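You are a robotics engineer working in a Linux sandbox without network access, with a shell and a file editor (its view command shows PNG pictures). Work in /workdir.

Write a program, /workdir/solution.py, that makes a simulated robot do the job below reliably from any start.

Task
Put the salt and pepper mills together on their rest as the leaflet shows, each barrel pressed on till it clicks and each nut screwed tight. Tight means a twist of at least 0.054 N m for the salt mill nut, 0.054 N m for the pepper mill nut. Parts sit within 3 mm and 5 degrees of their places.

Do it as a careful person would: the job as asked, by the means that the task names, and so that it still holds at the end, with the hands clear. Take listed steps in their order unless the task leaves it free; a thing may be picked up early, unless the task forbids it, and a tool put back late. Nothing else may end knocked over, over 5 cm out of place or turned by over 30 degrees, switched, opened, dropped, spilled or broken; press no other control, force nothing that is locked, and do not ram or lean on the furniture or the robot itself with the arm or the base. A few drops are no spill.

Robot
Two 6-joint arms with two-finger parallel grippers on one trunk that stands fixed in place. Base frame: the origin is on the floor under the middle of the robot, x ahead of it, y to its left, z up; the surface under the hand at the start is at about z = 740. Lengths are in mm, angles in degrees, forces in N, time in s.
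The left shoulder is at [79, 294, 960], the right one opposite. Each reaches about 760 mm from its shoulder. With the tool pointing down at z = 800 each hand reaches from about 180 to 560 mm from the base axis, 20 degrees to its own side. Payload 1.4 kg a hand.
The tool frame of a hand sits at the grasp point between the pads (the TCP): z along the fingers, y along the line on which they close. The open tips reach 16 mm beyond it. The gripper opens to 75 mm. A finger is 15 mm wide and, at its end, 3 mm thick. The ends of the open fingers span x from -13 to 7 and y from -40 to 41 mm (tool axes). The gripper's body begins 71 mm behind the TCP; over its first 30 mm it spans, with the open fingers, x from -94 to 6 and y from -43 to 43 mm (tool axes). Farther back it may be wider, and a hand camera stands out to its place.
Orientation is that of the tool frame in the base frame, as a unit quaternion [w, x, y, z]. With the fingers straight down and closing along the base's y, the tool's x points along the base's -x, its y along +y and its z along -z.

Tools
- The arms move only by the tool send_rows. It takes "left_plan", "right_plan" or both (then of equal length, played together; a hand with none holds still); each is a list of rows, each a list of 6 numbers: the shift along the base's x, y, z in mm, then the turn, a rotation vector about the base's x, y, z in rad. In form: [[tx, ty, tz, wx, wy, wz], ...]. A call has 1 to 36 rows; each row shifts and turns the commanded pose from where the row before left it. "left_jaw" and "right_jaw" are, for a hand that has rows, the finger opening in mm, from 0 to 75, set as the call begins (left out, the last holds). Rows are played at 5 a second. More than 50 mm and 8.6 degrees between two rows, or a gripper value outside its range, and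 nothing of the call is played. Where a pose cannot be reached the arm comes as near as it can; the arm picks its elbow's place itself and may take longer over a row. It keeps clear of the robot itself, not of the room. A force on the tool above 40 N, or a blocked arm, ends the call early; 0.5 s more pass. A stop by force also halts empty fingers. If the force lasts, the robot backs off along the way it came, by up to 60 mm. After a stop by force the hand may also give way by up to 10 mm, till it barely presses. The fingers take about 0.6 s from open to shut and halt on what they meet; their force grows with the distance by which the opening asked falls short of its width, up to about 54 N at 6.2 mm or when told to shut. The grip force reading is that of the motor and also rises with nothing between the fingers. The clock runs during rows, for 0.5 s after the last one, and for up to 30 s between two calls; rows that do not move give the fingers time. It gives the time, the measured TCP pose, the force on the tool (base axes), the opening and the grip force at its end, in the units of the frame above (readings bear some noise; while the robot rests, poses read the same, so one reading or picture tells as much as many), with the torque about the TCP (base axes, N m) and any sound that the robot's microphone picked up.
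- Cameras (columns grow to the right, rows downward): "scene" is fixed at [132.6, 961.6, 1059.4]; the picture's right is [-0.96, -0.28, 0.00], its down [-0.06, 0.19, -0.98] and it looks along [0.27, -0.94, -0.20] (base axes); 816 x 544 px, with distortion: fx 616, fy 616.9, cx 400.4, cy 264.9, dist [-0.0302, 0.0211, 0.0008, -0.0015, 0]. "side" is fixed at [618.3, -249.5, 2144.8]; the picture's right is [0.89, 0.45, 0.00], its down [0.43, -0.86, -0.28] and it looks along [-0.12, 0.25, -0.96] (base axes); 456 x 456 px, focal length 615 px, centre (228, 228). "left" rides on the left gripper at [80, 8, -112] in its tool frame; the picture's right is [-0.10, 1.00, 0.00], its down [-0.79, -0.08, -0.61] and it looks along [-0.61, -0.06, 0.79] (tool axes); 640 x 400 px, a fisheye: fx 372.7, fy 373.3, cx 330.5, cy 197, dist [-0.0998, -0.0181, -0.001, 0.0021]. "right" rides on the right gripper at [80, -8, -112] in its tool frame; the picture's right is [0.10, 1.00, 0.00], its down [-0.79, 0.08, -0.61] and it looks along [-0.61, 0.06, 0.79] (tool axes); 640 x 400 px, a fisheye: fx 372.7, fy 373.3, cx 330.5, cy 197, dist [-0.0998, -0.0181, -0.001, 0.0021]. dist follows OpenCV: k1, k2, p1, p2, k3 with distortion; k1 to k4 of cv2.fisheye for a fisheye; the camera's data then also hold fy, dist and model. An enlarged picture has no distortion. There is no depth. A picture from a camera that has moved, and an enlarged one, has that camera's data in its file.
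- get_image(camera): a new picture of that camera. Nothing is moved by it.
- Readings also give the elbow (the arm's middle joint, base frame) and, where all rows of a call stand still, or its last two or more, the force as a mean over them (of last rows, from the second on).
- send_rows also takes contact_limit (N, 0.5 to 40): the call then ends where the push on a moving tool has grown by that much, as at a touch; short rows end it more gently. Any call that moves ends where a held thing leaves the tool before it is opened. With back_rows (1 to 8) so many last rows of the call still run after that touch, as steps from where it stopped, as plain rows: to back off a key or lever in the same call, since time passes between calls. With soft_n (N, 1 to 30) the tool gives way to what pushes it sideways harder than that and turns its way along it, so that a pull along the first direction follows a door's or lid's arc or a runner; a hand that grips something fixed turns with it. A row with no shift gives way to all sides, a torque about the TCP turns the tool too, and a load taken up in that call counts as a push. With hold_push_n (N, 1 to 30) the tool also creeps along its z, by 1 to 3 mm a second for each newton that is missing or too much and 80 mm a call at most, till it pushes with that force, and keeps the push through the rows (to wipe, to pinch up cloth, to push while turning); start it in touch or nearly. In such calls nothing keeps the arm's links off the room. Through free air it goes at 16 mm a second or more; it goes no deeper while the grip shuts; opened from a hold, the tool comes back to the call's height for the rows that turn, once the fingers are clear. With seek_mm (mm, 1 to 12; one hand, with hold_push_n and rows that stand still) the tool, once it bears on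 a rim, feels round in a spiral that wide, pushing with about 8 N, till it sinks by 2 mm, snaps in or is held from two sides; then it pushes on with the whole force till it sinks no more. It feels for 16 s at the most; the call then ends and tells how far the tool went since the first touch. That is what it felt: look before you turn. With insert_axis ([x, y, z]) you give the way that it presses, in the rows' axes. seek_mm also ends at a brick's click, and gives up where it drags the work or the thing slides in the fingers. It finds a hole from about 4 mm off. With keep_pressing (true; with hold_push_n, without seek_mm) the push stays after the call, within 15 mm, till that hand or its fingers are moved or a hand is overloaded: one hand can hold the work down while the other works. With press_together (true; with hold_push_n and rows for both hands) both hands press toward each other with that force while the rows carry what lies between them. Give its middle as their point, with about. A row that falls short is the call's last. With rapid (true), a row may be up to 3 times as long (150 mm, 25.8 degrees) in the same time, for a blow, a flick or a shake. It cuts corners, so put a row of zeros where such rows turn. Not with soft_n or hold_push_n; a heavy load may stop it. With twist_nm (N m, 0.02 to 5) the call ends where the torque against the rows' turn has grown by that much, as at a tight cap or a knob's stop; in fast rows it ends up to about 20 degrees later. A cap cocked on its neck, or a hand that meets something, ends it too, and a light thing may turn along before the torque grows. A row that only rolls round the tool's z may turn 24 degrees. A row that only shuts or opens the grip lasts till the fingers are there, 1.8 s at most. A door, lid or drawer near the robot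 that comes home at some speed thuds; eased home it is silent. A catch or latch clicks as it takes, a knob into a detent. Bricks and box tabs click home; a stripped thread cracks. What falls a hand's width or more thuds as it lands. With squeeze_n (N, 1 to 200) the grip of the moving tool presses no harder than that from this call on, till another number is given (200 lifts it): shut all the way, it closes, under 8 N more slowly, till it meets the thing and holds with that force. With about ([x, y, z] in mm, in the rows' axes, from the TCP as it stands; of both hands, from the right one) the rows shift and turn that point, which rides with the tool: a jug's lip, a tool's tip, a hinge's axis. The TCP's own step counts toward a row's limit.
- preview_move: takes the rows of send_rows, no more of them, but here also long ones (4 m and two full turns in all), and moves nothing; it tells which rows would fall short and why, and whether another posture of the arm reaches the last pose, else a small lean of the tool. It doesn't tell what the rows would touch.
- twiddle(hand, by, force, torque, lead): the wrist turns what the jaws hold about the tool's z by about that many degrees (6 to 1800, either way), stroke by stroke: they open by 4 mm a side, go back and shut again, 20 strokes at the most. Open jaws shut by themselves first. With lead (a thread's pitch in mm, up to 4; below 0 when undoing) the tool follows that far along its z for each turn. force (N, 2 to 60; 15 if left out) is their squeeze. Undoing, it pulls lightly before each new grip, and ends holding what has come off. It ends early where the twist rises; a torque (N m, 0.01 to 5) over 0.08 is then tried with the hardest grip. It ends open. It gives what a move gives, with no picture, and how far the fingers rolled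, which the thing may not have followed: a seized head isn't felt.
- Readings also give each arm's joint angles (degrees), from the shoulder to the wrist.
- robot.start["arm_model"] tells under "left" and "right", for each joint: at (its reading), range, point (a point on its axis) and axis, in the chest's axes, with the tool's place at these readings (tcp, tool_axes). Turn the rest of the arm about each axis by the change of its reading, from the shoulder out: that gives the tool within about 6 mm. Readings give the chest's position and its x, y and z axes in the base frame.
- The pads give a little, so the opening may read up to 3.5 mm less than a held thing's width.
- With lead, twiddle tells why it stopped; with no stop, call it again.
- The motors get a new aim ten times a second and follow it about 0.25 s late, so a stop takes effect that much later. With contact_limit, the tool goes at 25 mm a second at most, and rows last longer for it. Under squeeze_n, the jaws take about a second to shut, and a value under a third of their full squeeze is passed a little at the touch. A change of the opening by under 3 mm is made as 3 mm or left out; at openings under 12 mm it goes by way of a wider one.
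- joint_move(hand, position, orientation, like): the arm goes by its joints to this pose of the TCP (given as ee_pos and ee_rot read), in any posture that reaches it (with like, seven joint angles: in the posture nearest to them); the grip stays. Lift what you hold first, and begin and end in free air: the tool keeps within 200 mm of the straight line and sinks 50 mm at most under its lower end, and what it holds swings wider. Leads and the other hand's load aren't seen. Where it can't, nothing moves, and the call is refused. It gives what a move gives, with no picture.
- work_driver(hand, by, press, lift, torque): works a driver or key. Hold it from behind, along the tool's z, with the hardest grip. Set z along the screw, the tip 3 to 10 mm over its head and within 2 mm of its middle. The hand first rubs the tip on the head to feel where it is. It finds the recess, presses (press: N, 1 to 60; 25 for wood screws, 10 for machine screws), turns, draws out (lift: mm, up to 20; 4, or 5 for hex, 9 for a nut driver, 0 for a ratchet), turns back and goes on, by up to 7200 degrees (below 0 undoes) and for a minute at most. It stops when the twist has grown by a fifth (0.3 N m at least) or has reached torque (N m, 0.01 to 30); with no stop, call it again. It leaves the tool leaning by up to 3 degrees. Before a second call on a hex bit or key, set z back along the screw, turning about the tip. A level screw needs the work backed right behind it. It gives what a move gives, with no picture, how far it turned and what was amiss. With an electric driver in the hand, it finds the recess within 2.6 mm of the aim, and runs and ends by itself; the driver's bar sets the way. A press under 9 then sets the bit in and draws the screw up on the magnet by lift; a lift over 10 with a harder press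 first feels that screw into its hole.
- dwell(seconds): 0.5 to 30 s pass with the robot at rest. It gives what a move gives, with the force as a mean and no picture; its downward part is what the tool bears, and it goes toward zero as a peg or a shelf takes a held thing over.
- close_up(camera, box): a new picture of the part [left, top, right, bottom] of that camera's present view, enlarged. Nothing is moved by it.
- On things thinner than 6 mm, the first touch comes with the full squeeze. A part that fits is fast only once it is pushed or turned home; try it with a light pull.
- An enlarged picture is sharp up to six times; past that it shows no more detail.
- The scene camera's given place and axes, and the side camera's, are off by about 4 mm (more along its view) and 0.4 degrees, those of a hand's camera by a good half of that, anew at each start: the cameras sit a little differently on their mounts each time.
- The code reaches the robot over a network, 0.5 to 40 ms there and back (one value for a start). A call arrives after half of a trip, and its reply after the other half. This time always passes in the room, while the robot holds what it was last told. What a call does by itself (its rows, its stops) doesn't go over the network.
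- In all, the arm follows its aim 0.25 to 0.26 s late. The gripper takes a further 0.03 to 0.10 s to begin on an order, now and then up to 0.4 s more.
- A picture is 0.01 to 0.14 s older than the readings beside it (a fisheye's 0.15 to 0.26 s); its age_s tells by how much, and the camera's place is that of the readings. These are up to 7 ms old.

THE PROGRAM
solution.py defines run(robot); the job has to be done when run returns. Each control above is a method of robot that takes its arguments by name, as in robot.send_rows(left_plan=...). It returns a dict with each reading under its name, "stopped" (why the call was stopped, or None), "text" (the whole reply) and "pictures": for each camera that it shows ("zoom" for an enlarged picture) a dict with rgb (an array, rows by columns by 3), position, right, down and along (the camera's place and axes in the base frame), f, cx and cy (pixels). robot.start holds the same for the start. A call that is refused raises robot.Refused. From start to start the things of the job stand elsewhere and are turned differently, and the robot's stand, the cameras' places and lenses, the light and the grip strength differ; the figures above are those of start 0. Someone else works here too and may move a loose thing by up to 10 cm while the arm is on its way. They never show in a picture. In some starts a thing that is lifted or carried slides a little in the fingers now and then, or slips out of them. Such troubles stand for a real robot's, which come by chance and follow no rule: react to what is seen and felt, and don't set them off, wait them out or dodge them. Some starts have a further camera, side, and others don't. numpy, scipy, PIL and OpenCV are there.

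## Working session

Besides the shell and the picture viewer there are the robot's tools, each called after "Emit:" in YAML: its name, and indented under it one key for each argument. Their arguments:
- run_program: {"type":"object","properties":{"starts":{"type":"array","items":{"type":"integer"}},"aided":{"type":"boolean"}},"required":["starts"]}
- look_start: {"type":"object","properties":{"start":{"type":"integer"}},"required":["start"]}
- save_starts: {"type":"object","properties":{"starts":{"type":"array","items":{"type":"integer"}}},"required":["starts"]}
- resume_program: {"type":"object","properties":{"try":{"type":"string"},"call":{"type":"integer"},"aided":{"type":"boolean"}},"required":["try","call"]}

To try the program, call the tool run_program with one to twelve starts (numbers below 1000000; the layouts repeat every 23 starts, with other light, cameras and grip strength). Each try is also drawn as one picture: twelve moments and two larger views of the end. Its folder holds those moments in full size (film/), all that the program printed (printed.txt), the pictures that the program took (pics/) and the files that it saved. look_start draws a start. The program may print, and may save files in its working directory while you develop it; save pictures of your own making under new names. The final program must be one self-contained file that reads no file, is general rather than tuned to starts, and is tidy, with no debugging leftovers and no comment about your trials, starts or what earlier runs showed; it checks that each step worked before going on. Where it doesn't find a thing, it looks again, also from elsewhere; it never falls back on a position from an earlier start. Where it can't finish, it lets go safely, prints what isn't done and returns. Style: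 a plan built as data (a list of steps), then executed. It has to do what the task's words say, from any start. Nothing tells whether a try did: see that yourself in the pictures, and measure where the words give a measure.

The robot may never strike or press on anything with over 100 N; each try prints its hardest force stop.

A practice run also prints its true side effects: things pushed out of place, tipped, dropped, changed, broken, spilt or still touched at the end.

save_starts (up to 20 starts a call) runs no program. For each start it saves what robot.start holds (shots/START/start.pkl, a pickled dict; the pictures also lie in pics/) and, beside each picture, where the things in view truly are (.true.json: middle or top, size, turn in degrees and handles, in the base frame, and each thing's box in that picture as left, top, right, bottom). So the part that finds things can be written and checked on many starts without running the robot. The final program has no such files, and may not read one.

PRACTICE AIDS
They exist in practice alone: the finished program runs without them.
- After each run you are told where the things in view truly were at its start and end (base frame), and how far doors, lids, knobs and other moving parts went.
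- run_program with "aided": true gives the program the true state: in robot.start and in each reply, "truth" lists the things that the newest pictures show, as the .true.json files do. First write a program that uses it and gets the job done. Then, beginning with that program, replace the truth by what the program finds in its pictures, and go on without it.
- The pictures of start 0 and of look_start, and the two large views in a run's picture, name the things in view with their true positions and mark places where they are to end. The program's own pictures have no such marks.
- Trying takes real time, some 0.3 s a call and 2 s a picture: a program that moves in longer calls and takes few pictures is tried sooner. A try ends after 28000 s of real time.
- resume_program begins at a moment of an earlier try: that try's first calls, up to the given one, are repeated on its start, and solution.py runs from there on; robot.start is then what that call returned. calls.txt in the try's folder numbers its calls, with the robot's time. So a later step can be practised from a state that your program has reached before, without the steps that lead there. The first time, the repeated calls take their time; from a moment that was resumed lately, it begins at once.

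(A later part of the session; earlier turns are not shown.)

```bash
cd /workdir; ls; wc -l m/*.py; cat m/a_geometry.py m/b_shapes.py
```

```text
build.py
cal2.py
calib.pkl
calib.py
calib2.pkl
ck.py
cmdp.py
det.pkl
dev.py
ed.py
errm.py
errm2.py
keys.pkl
lay.py
lg.sh
lr.sh
m
m_018
m_020
m_021
m_022
m_023
m_026
mk.sh
mock.py
mont.py
obs.pkl
old
p1.py
p2.py
par.pkl
path285.pkl
pics
replay.py
runs
shapes0.py
shots
solution.py
src
start0
survey.pkl
t_a.py
t_arm.py
t_blk.py
t_burr.py
t_cal.py
t_crop.py
t_dbg.py
t_det.py
t_det2.py
t_det3.py
t_drop.py
t_drop2.py
t_fin.py
t_fin2.py
t_fr.py
t_j.py
t_key2.py
t_key3.py
t_key3b.py
t_keys.py
t_lost.py
t_nut.py
t_obs.py
t_ov.py
t_r.py
t_tone.py
t_x4.py
tapio.py
tr.sh
trk.py
x1.py
x2.py
x3.py
x4.py
x5.py
x6.py
x7.py
   210 m/a_geometry.py
   296 m/b_shapes.py
   234 m/c_vision.py
   182 m/d_belief.py
   193 m/e_arm.py
   309 m/f_scene.py
   367 m/g_planner.py
   762 m/h_job.py
  2553 total
"""Put the salt and pepper mills together on their rest.

The hand cameras find the parts by fitting edge models to enlarged pictures. The same fits calibrate
the soft arms as they work. The job is a list of steps; each is planned, done and then checked by eye.
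Lengths are in mm, forces in N and angles in rad unless a name says otherwise.
"""
import itertools
import re
from collections import Counter, namedtuple
from contextlib import contextmanager, suppress

import cv2
import numpy as np
from scipy.linalg import block_diag
from scipy.ndimage import gaussian_filter1d
from scipy.spatial import ConvexHull, cKDTree
from scipy.spatial.distance import cdist
from scipy.spatial.transform import Rotation

DEG = np.pi / 180
TABLE = 740.0
UP = np.array([0.0, 0.0, 1.0])


class Trouble(Exception):
    """A move or a check did not come out as planned."""


class NoPath(Trouble):
    """An arm has no free way to a pose, and has not moved."""


class Slip(Trouble):
    """A move was ended because the fingers lost their hold."""


class Hopeless(Exception):
    """Trying again would not help."""


# ---------------------------------------------------------------- rigid motions

def unit(v):
    return v / (np.linalg.norm(v, axis=-1, keepdims=True) + 1e-12)


def wrap(angle, period=2 * np.pi):
    return (angle + period / 2) % period - period / 2


def spin(axis, angle):
    """Poses that turn about a coordinate axis, one for each angle."""
    angle = np.asarray(angle, float)
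    i, j = (axis + 1) % 3, (axis + 2) % 3
    out = np.zeros(angle.shape + (4, 4))
    out[..., axis, axis] = out[..., 3, 3] = 1
    out[..., i, i] = out[..., j, j] = np.cos(angle)
    out[..., j, i] = np.sin(angle)
    out[..., i, j] = -np.sin(angle)
    return out


def shift(x=0.0, y=0.0, z=0.0):
    """Poses that shift, one for each set of distances."""
    x, y, z = np.broadcast_arrays(x, y, z)
    out = np.zeros(x.shape + (4, 4)) + np.eye(4)
    out[..., 0, 3], out[..., 1, 3], out[..., 2, 3] = x, y, z
    return out


def pose(position, rotation):
    out = np.eye(4)
    out[:3, :3], out[:3, 3] = rotation, position
    return out


def inverse(T):
    out = np.array(T)
    out[..., :3, :3] = np.swapaxes(T[..., :3, :3], -1, -2)
    out[..., :3, 3] = -np.einsum('...ji,...j->...i', T[..., :3, :3], T[..., :3, 3])
    return out


def carry(T, points):
    """The points as moved by each pose."""
    return points @ np.swapaxes(T[..., :3, :3], -1, -2) + T[..., None, :3, 3]


def from_twist(x):
    return pose(x[:3], cv2.Rodrigues(np.array(x[3:], float))[0])


def to_twist(T):
    return np.r_[T[:3, 3], Rotation.from_matrix(T[:3, :3]).as_rotvec()]


def adjoint(T):
    """Takes a small twist from the frame T to the frame that T is given in."""
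    out = np.zeros((6, 6))
    out[:3, :3] = out[3:, 3:] = T[:3, :3]
    out[:3, 3:] = np.cross(T[:3, 3], T[:3, :3].T).T
    return out


def between(A, B, part):
    """The pose that lies this part of the way from A to B."""
    return A @ from_twist(to_twist(inverse(A) @ B) * part)


def aligned(T, axis):
    """T, turned about its origin by the least angle that puts its z along the axis."""
    turn = np.cross(T[:3, 2], axis)
    turn = unit(turn) * np.arctan2(np.linalg.norm(turn), T[:3, 2] @ axis)
    return pose(T[:3, 3], cv2.Rodrigues(turn)[0] @ T[:3, :3])


def swung(centre, angle):
    """The motions that turn things about the upright line through the centre, one for each angle."""
    return shift(*centre) @ spin(2, angle) @ shift(*-centre)


def tilt(T):
    return np.arccos(np.clip(T[2, 2], -1, 1))


def heading(T):
    return np.arctan2(T[1, 0], T[0, 0])


def tool_turn(yaw, pitch):
    """The tool pointing down, then leant by pitch toward the direction yaw."""
    return spin(2, yaw) @ spin(1, np.pi - pitch)


# ---------------------------------------------------------------- the arms' build

SIDES = {'left': -1, 'right': 1}
JOINT_LOW = np.array([-148, -88, 2, -88, 2, -118]) * DEG
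JOINT_HIGH = np.array([173, 118, 175, 88, 178, 118]) * DEG
STIFFNESS = np.array([80, 80, 80, 11, 10, 10]) * 1000.0
UPPER_ARM, FOREARM, WRIST, HAND = 264.0, np.array([-60.0, 0, 245]), 74.0, np.array([44.0, 0, 166.5])
MASSES = (0, 1.47, 1.0, 0.47, 0.4, 0.6)


def shoulder(side):
    return np.array([60.0, -300.0 * SIDES[side], 960.0])


def links(side, q):
    """The frames of the six joints and of the tool, for each set of joint angles."""
    m = SIDES[side]
    frames = [shift(*shoulder(side)) @ spin(2, m * q[..., 0])]
    frames.append(frames[-1] @ shift(x=20) @ spin(1, q[..., 1]))
    frames.append(frames[-1] @ shift(z=UPPER_ARM) @ spin(1, q[..., 2]))
    frames.append(frames[-1] @ shift(*FOREARM) @ spin(1, q[..., 3]))
    frames.append(frames[-1] @ shift(z=WRIST) @ spin(0, m * (q[..., 4] - np.pi / 2)))
    frames.append(frames[-1] @ spin(2, m * q[..., 5]))
    frames.append(frames[-1] @ shift(*HAND))
    return frames


def forward(side, q):
    return links(side, q)[-1]


def joint_twists(side, q):
    """One column for each joint: the twist, in base axes about the origin, that a turn of it gives."""
    m = SIDES[side]
    frames = links(side, q)
    axes = np.array([s * F[:3, k] for F, k, s in zip(frames, (2, 1, 1, 1, 0, 2), (m, 1, 1, 1, m, m))])
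    return np.r_[np.cross([F[:3, 3] for F in frames[:6]], axes).T, axes.T]


def jacobian(side, q):
    """One column for each joint: the shift of the TCP and the turn of the tool, in base axes."""
    return adjoint(shift(*-forward(side, q)[:3, 3])) @ joint_twists(side, q)


def rises(side, q, point):
    """How fast each joint raises a point of the hand."""
    return (adjoint(shift(*-carry(forward(side, q), point[None])[0])) @ joint_twists(side, q))[2]


def gravity_torques(side, q):
    at = [F[:3, 3] for F in links(side, q)]
    centres = [at[0], (at[1] + at[2]) / 2, (at[2] + at[3]) / 2, 0.3 * at[3] + 0.7 * at[4], at[4],
               carry(forward(side, q), np.array([[-38.0, 0, -100]]))[0]]
    twists = joint_twists(side, q)
    rise = twists[2] + np.cross(twists[3:].T[None], np.array(centres)[:, None])[..., 2]
    return -9.81e-3 * (np.tril(rise) * np.array(MASSES)[:, None]).sum(0)


def joints_for(side, T):
    """Joint angles for each tool pose, and the room that they leave: below 0 it is out of reach."""
    m = SIDES[side]
    wrist = T[..., :3, 3] - T[..., :3, :3] @ HAND - shoulder(side)
    swing = np.arctan2(wrist[..., 1], wrist[..., 0])
    L = spin(2, -swing) @ T
    nod = np.arctan2(L[..., 0, 2], L[..., 2, 2]) % (2 * np.pi)
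    out = np.hypot(wrist[..., 0], wrist[..., 1]) - 20 - WRIST * np.sin(nod)
    high = wrist[..., 2] - WRIST * np.cos(nod)
    length = np.linalg.norm(FOREARM)
    cosine = (out ** 2 + high ** 2 - UPPER_ARM ** 2 - length ** 2) / (2 * UPPER_ARM * length)
    bend = np.arccos(np.clip(cosine, -1, 1))
    q2 = np.arctan2(out, high) - np.arctan2(length * np.sin(bend), UPPER_ARM + length * np.cos(bend))
    q3 = bend + np.arctan2(-FOREARM[0], FOREARM[2])
    q = np.stack([m * swing, q2, q3, nod - q2 - q3, np.pi / 2 - m * np.arcsin(np.clip(L[..., 1, 2], -1, 1)),
                  m * np.arctan2(L[..., 1, 0], L[..., 1, 1])], -1)
    room = np.minimum(q - JOINT_LOW, JOINT_HIGH - q).min(-1)
    return q, np.minimum(room, np.where(cosine < 1, 0.6 * (bend - 6 * DEG), -1))
from a_geometry import *


# ---------------------------------------------------------------- shapes of the things

Edges = namedtuple('Edges', 'points tangents')


def pick_edges(edges, chosen):
    return Edges(edges.points[chosen], edges.tangents[chosen])


def join_edges(parts):
    return Edges(*(np.concatenate(field) for field in zip(*parts)))


def moved_edges(T, edges):
    return Edges(carry(T, edges.points), edges.tangents @ np.swapaxes(T[..., :3, :3], -1, -2))


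def polyline(corners, step=1.0):
    """Edge samples along straight lines from corner to corner."""
    parts = []
    for a, b in itertools.pairwise(np.array(corners, float)):
        count = max(1, round(np.linalg.norm(b - a) / step))
        parts.append(Edges(a + (b - a) * ((np.arange(count) + 0.5) / count)[:, None], np.tile(unit(b - a), (count, 1))))
    return join_edges(parts)


def arc(centre, radius, step, start=0.0, sweep=2 * np.pi):
    count = max(3, round(radius * sweep / step))
    a = start + sweep * (np.arange(count) + 0.5) / count
    return Edges(centre + radius * np.c_[np.cos(a), np.sin(a), 0 * a], np.c_[-np.sin(a), np.cos(a), 0 * a])


def grid(*axes):
    return np.stack(np.meshgrid(*axes, indexing='ij'), -1).reshape(-1, len(axes))


def box_corners(low, high):
    return grid(*zip(low, high)).astype(float)


def box_edges(low, high, eye, step=1.0):
    """The edges of a box that border on a face turned to the eye."""
    parts = []
    for a, b in itertools.combinations(box_corners(low, high), 2):
        shared = a == b
        if shared.sum() == 2 and (shared & np.where(a == low, eye < a, eye > a)).any():
            parts.append(polyline([a, b], step))
    return join_edges(parts)


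def evened(edges, eye, centre, step):
    """One sample at the most for each small cell of the view from the eye."""
    cells = np.round(unit(edges.points - eye) * np.linalg.norm(eye - centre) / step) @ [1, 4e3, 16e6]
    return pick_edges(edges, np.sort(np.unique(cells, return_index=True)[1]))


class Hull:
    """The convex hull of some corners."""

    def __init__(self, corners):
        self.corners = np.array(corners, float)
        self.planes = np.unique(np.round(ConvexHull(corners).equations, 4), axis=0)

    def distance(self, points):
        return (points @ self.planes[:, :3].T + self.planes[:, 3]).max(-1)

    def hides(self, eye, points, grow=-0.1):
        slope = (points - eye) @ self.planes[:, :3].T
        slope[np.abs(slope) < 1e-9] = 1e-9
        cut = (grow - self.planes[:, :3] @ eye - self.planes[:, 3]) / slope
        return np.where(slope < 0, cut, 0).max(1) < np.where(slope > 0, cut, 1).min(1).clip(None, 1)


class Block(Hull):
    """A box with the lines that mark it out in a picture; they repeat every period round its z."""
    round = False
    key_period = None

    def __init__(self, low, high, lines, period):
        super().__init__(box_corners(low, high))
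        self.lines, self.period = join_edges(lines), period
        self.centre, self.restings = self.corners.mean(0), [np.eye(4)]
        self.skin = grid(*(np.linspace(a, b, round((b - a) / 10) + 1) for a, b in zip(low[:2], high[:2])), high[2:])

    def edges(self, eye, key=None):
        return self.lines


class Lathe:
    """A turned part, given by its section as (radius, height) corners, counter-clockwise.

    A keyed part also has features that repeat every key_period round its axis; key(eye) gives their edges.
    The bands (radius, bottom, top) are the cylinders that the hand has to keep clear of.
    """
    round = True

    def __init__(self, section, key=None, key_period=None, bands=None):
        self.section = np.array(section, float)
        self.key, self.key_period = key, key_period
        self.radius, self.height = self.section.max(0)
        self.bands = bands or [(self.radius, 0, self.height)]
        self.corners = box_corners((-self.radius, -self.radius, 0), (self.radius, self.radius, self.height))
        self.centre = self.corners.mean(0)
        self.sides = np.roll(self.section, -1, 0) - self.section
        self.normals = unit(self.sides[:, ::-1] * [1, -1])
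        self.sharp = (self.normals * np.roll(self.normals, 1, 0)).sum(1) < 0.85
        self.step = min(1.3, self.radius / 12)
        self.side_of, self.part_of = self._spread(np.linalg.norm(self.sides, axis=1) / self.step)
        self.corner_of, turn = self._spread(self.section[:, 0] * 2 * np.pi / self.step)
        self.angle_of = 2 * np.pi * turn
        self.solid = np.zeros((int(self.height * 10) + 21, int(self.radius * 10) + 11), np.uint8)
        cv2.fillPoly(self.solid, [np.round((self.section + [0, 1]) * 10).astype(np.int32)], 1)
        self.solid = cv2.erode(self.solid, np.ones((3, 3), np.uint8))
        self.skin = np.concatenate([arc((0, 0, z), radius, 9).points for radius, bottom, top in self.bands
                                    for z in np.linspace(bottom, top, int((top - bottom) / 9) + 2)])
        self.restings = self._restings()
        if cdist(self.section, [0, self.height] + self.section * [1, -1]).min(1).max() < 0.1:
            self.restings.pop()

    def _restings(self):
        """The ways in which it can lie on a level top, upright first."""
        heights, radii = np.nonzero(self.solid)
        balance = np.array([0, np.average(heights, weights=radii) / 10 - 1])
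        hull, poses = ConvexHull(np.r_[self.section, self.section * [-1, 1]]), []
        for (a, b), (out, up, offset) in zip(hull.points[hull.simplices], hull.equations):
            if out > -1e-6 and (balance - a) @ (b - a) > 0 > (balance - b) @ (b - a):
                poses.append(shift(z=-offset) @ spin(1, np.arctan2(abs(out), -up)))
        return [shift(x=-carry(T, self.centre[None])[0, 0]) @ T for T in sorted(poses, key=tilt)]

    @staticmethod
    def _spread(counts):
        counts = np.ceil(counts).astype(int)
        return np.repeat(np.arange(len(counts)), counts), np.concatenate([(np.arange(n) + 0.5) / max(n, 1) for n in counts])

    def hides(self, eye, points):
        ray = unit(eye - points)
        a = np.maximum((ray[:, :2] ** 2).sum(1), 1e-6)
        b = (ray[:, :2] * points[:, :2]).sum(1) / a
        half = np.sqrt(np.maximum(b ** 2 - ((points[:, :2] ** 2).sum(1) - self.radius ** 2) / a, 0))
        ends = np.sort((np.array([0, self.height]) - points[:, 2:]) / (ray[:, 2:] + 1e-9), axis=1)
        first, last = np.maximum(np.maximum(-b - half, ends[:, 0]), 0.5), np.minimum(-b + half, ends[:, 1])
        X = points[:, None] + ray[:, None] * (first[:, None] + (last - first)[:, None] * np.linspace(0, 1, 24) ** 1.5)[..., None]
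        rows = np.clip(X[..., 2] * 10 + 10.5, 0, self.solid.shape[0] - 1).astype(int)
        columns = np.minimum(np.hypot(X[..., 0], X[..., 1]) * 10 + 0.5, self.solid.shape[1] - 1).astype(int)
        return (last > first) & self.solid[rows, columns].any(1)

    def turned_edges(self, eye):
        """The outline and the creases of the turned body, hidden or not."""
        out, bearing = np.hypot(eye[0], eye[1]), np.arctan2(eye[1], eye[0])
        at = self.section[self.side_of] + self.sides[self.side_of] * self.part_of[:, None]
        normal = self.normals[self.side_of]
        cosine = (at[:, 0] * normal[:, 0] - normal[:, 1] * (eye[2] - at[:, 1])) / (normal[:, 0] * out + 1e-9)
        grazed = (np.abs(cosine) < 1) & (normal[:, 0] > 0)
        along = unit(self.sides[self.side_of[grazed]])
        parts = []
        for sign in (1, -1):
            a = bearing + sign * np.arccos(cosine[grazed])
            parts.append(Edges(*(np.c_[v[:, 0] * np.cos(a), v[:, 0] * np.sin(a), v[:, 1]] for v in (at[grazed], along))))
        at = self.section[self.corner_of]
        to_eye = np.c_[out * np.cos(self.angle_of - bearing) - at[:, 0], eye[2] - at[:, 1]]
        after, before = ((to_eye * self.normals[self.corner_of - k]).sum(1) > 0 for k in (0, 1))
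        shown = (after != before) | (self.sharp[self.corner_of] & after)
        at, a = at[shown], self.angle_of[shown]
        parts.append(Edges(np.c_[at[:, 0] * np.cos(a), at[:, 0] * np.sin(a), at[:, 1]], np.c_[-np.sin(a), np.cos(a), 0 * a]))
        return join_edges(parts)

    def edges(self, eye, key=None):
        edges = self.turned_edges(eye)
        return evened(pick_edges(edges, ~self.hides(eye, edges.points)), eye, self.centre, self.step)

    def wall(self, eye):
        """Samples on the outer wall of the lowest band where it is turned to the eye, and how squarely it faces it."""
        at = self.section[self.side_of] + self.sides[self.side_of] * self.part_of[:, None]
        normal, (_, bottom, top) = self.normals[self.side_of], self.bands[0]
        chosen = (normal[:, 0] > 0.9) & (np.abs(at[:, 1] - (bottom + top) / 2) < 0.36 * (top - bottom))
        facing = unit([np.hypot(*eye[:2]), eye[2]] - at[chosen].mean(0)) @ normal[chosen].mean(0)
        arcs = [arc((0, 0, z), radius, radius / 5, np.arctan2(eye[1], eye[0]) - 0.9, 1.8) for radius, z in at[chosen]]
        return join_edges(arcs), max(facing, 0)

    def key_edges(self, eye, angle):
        turns = spin(2, angle + np.arange(0, 2 * np.pi - 0.01, self.key_period))
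        return join_edges([moved_edges(T, self.key(self, eye @ T[:3, :3])) for T in turns])

    def distance(self, points):
        out, best = np.hypot(points[..., 0], points[..., 1]), np.inf
        for radius, bottom, top in self.bands:
            a, b = out - radius, np.maximum(bottom - points[..., 2], points[..., 2] - top)
            best = np.minimum(best, np.hypot(np.maximum(a, 0), np.maximum(b, 0)) + np.minimum(np.maximum(a, b), 0))
        return best


class Shaft(Lathe):
    """The shaft: turned at both ends, with a square bar between them."""

    def edges(self, eye, key=None):
        edges = super().edges(eye)
        if key is None:
            return edges
        z = edges.points[:, 2]
        return join_edges([pick_edges(edges, (z < BAR_BOTTOM - 0.1) | (z > BAR_TOP + 0.1)), self.key_edges(eye, key)])


def slot_edges(shape, eye):
    """The walls of a slot in the foot's spigot, and the side of the bridge below it."""
    parts = [polyline([(BRIDGE, -10, BRIDGE_TOP), (BRIDGE, 10, BRIDGE_TOP)], 1.0)]
    for y in (-SLOT / 2, SLOT / 2):
        parts.append(polyline([(18, y, 28), (21.3, y, 28)], 0.4))
        if eye[1] * y < y * y:
            parts.append(polyline([(17, y, 20), (22.3, y, 20)], 0.8))
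        for x in (17, 22.3):
            if eye[1] * y < y * y or (eye[0] > x) == (x > 20):
                parts.append(polyline([(x, y, 20), (x, y, 27)], 0.8))
    edges = join_edges(parts)
    return pick_edges(edges, ~shape.hides(eye, edges.points + 6 * unit(eye - edges.points)))


def lug_edges(shape, eye):
    """The edges of a lug, but for those that cannot be told from the ring's outline."""
    edges = box_edges((16.9, -LUG / 2, LUG_BOTTOM), (LUG_OUT, LUG / 2, LUG_TOP), eye, 0.5)
    off_axis = np.abs(np.cross(unit((edges.points - eye) * [1, 1, 0]), edges.points)[:, 2])
    return pick_edges(edges, ~shape.hides(eye, edges.points) & (np.abs(off_axis - shape.radius) > 1.4))


def square_hole_edges(shape, eye):
    return polyline([(SQUARE / 2, -SQUARE / 2, 36), (SQUARE / 2, SQUARE / 2, 36)], 0.4)


def bar_edges(shape, eye):
    a = BAR / 2
    edges = join_edges([polyline([(a, a, BAR_BOTTOM), (a, a, BAR_TOP)], 1.1), polyline([(a, -a, BAR_TOP), (a, a, BAR_TOP)], 1.1)])
    return pick_edges(edges, np.full(len(edges.points), eye[0] > a or eye[1] > a))


def rounded_rectangle(a, b, z, radius):
    lines = []
    for k, (x, y) in enumerate(((1, 1), (-1, 1), (-1, -1), (1, -1))):
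        lines.append(arc((x * (a - radius), y * (b - radius), z), radius, 2.0, k * np.pi / 2, np.pi / 2))
        ends = [(x * a, radius - b, z), (x * a, b - radius, z)] if x == y else [(radius - a, y * b, z), (a - radius, y * b, z)]
        lines.append(polyline(ends, 2.0))
    return lines


def rest_lines():
    """The rest's outline, its two recesses and the dot beside each."""
    circles = [arc((x + dx, y, 20), radius, 2.0) for x in (-50, 50) for dx, y, radius in ((0, 9.5, 28.15), (-28, -36, 8))]
    return rounded_rectangle(100, 52, 20, 12.4) + circles


def finger_lines():
    """The outline of the open fingertips as the hand's camera sees it."""
    corners = (((5.2, 37.5, 12.7), (-6.6, 37.5, 11.7), (-27.1, 37.5, -15.7)),
               ((5.55, 40.23, 13.5), (5.9, 41.83, 3.3), (6.5, 44.37, -13.7)), ((5.2, 37.7, 12.7), (5.2, 38.9, 12.7)))
    return [polyline(np.array(line) * (1, sign, 1), step) for sign in (-1, 1) for line, step in zip(corners, (1, 1, 0.2))]


SLOT, LUG, LUG_BOTTOM, LUG_TOP, LUG_OUT, SQUARE = 6.8, 5.8, 5.2, 11.3, 21.5, 6.4
BRIDGE, BRIDGE_TOP, BAR, BAR_BOTTOM, BAR_TOP = 8.6, 4.0, 5.85, 25.5, 138.0
SHAPES = {
    'rest': Block((-100, -52, 0), (100, 52, 20), rest_lines(), 2 * np.pi),
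    'holder': Block((-62, -26, 0), (62, 26, 18), rounded_rectangle(62, 26, 18, 5), np.pi),
    'fingers': Block((-28, -45, -16), (7, 45, 16), finger_lines(), 2 * np.pi),
    'foot': Lathe([(3.2, 0), (26.2, 0), (27, 0.8), (27, 20), (22.5, 20), (22.5, 27), (21.5, 28), (18.25, 28), (17.25, 27),
                   (17.25, 16), (13, 16), (13, 4), (4.3, 4), (3.2, 3)], slot_edges, np.pi, [(27, 0, 20), (22.5, 20, 28)]),
    'shaft': Shaft([(0, 0), (2.2, 0), (3, 0.8), (3, 3.6), (11.4, 3.6), (11.4, 8), (6.35, BAR_BOTTOM), (3.6, BAR_BOTTOM), (3.6, BAR_TOP),
                    (2.4, BAR_TOP), (2.4, 149.3), (1.7, 150), (0, 150)], bar_edges, np.pi / 2, [(11.4, 4, 26), (4.2, 0, 150)]),
    'ring': Lathe([(13, 0), (16.2, 0), (17, 0.8), (17, 22), (10.5, 22), (10.5, 14), (12.3, 0.8)], lug_edges, np.pi,
                  [(17, 0, 22), (LUG_OUT, LUG_BOTTOM, LUG_TOP)]),
    'sleeve': Lathe([(5.5, 0), (7.5, 0), (7.5, 22), (5.5, 22), (4.5, 21), (4.5, 1)]),
    'barrel': Lathe([(23.8, 0), (27, 0), (27, 12), (25.8, 20), (24, 28), (22.9, 36), (22.2, 44), (22.05, 52), (22.5, 60),
                     (23.4, 68), (24.8, 76), (25.5, 81), (25, 84), (16, 84), (16, 60), (17.3, 10), (23.8, 10)],
                    bands=[(27, 0, 24), (24, 24, 72), (25.5, 72, 84)]),
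    'collar': Lathe([(6, 0), (14.2, 0), (15, 0.8), (15, 7), (21, 7), (21, 10), (12, 10), (12, 18), (11, 19), (4.5, 19),
                     (4.5, 1.5)], bands=[(21, 0, 10), (12, 10, 19)]),
    'head': Lathe([(0, 0), (24, 0), (25.2, 3), (25.7, 7), (25.9, 12), (26, 17), (25.35, 22), (23.9, 26), (21.55, 29),
                   (18.8, 32), (11, 34.7), (6, 35.7), (0, 36)], square_hole_edges, np.pi / 2),
    'nut': Lathe([(0, 0), (7.3, 0), (7.3, 3), (9.8, 5), (9.8, 15), (7, 18), (0, 18)]),
}

# How each part is handled. seat: its height over the floor of the recess. entries: the heights above the seat
# at which it enters another thing closely. slides: the height at which it may be let go. grips: the heights on the part
# at which it is taken from its top and from its bottom. width: its width there.
Handling = namedtuple('Handling', 'seat entries slides grips width')
PARTS = {
    'foot': Handling(0, [(7, 'rest')], 3, (17.5, 6), 54),
    'shaft': Handling(0.7, [(12, 'foot')], 2.5, (72, 72), 6),
    'ring': Handling(16, [(12, 'foot')], 4.3, (20.5, 2), 34),
    'sleeve': Handling(27.5, [(124, 'shaft')], 35, (15, 7), 15),
    'barrel': Handling(20, [(8, 'foot')], 9.5, (46, 46), 46),
    'collar': Handling(97, [(54, 'shaft'), (7, 'barrel')], 3.5, (20, -1.5), 28),
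    'head': Handling(107, [(44, 'shaft')], 5, (14, 12), 52),
    'nut': Handling(143, [(8, 'head')], 9.5, (12, 8), 19.6),
}
HOVER, RECESS, SHAFT_TIP = 40, 7, 151
```

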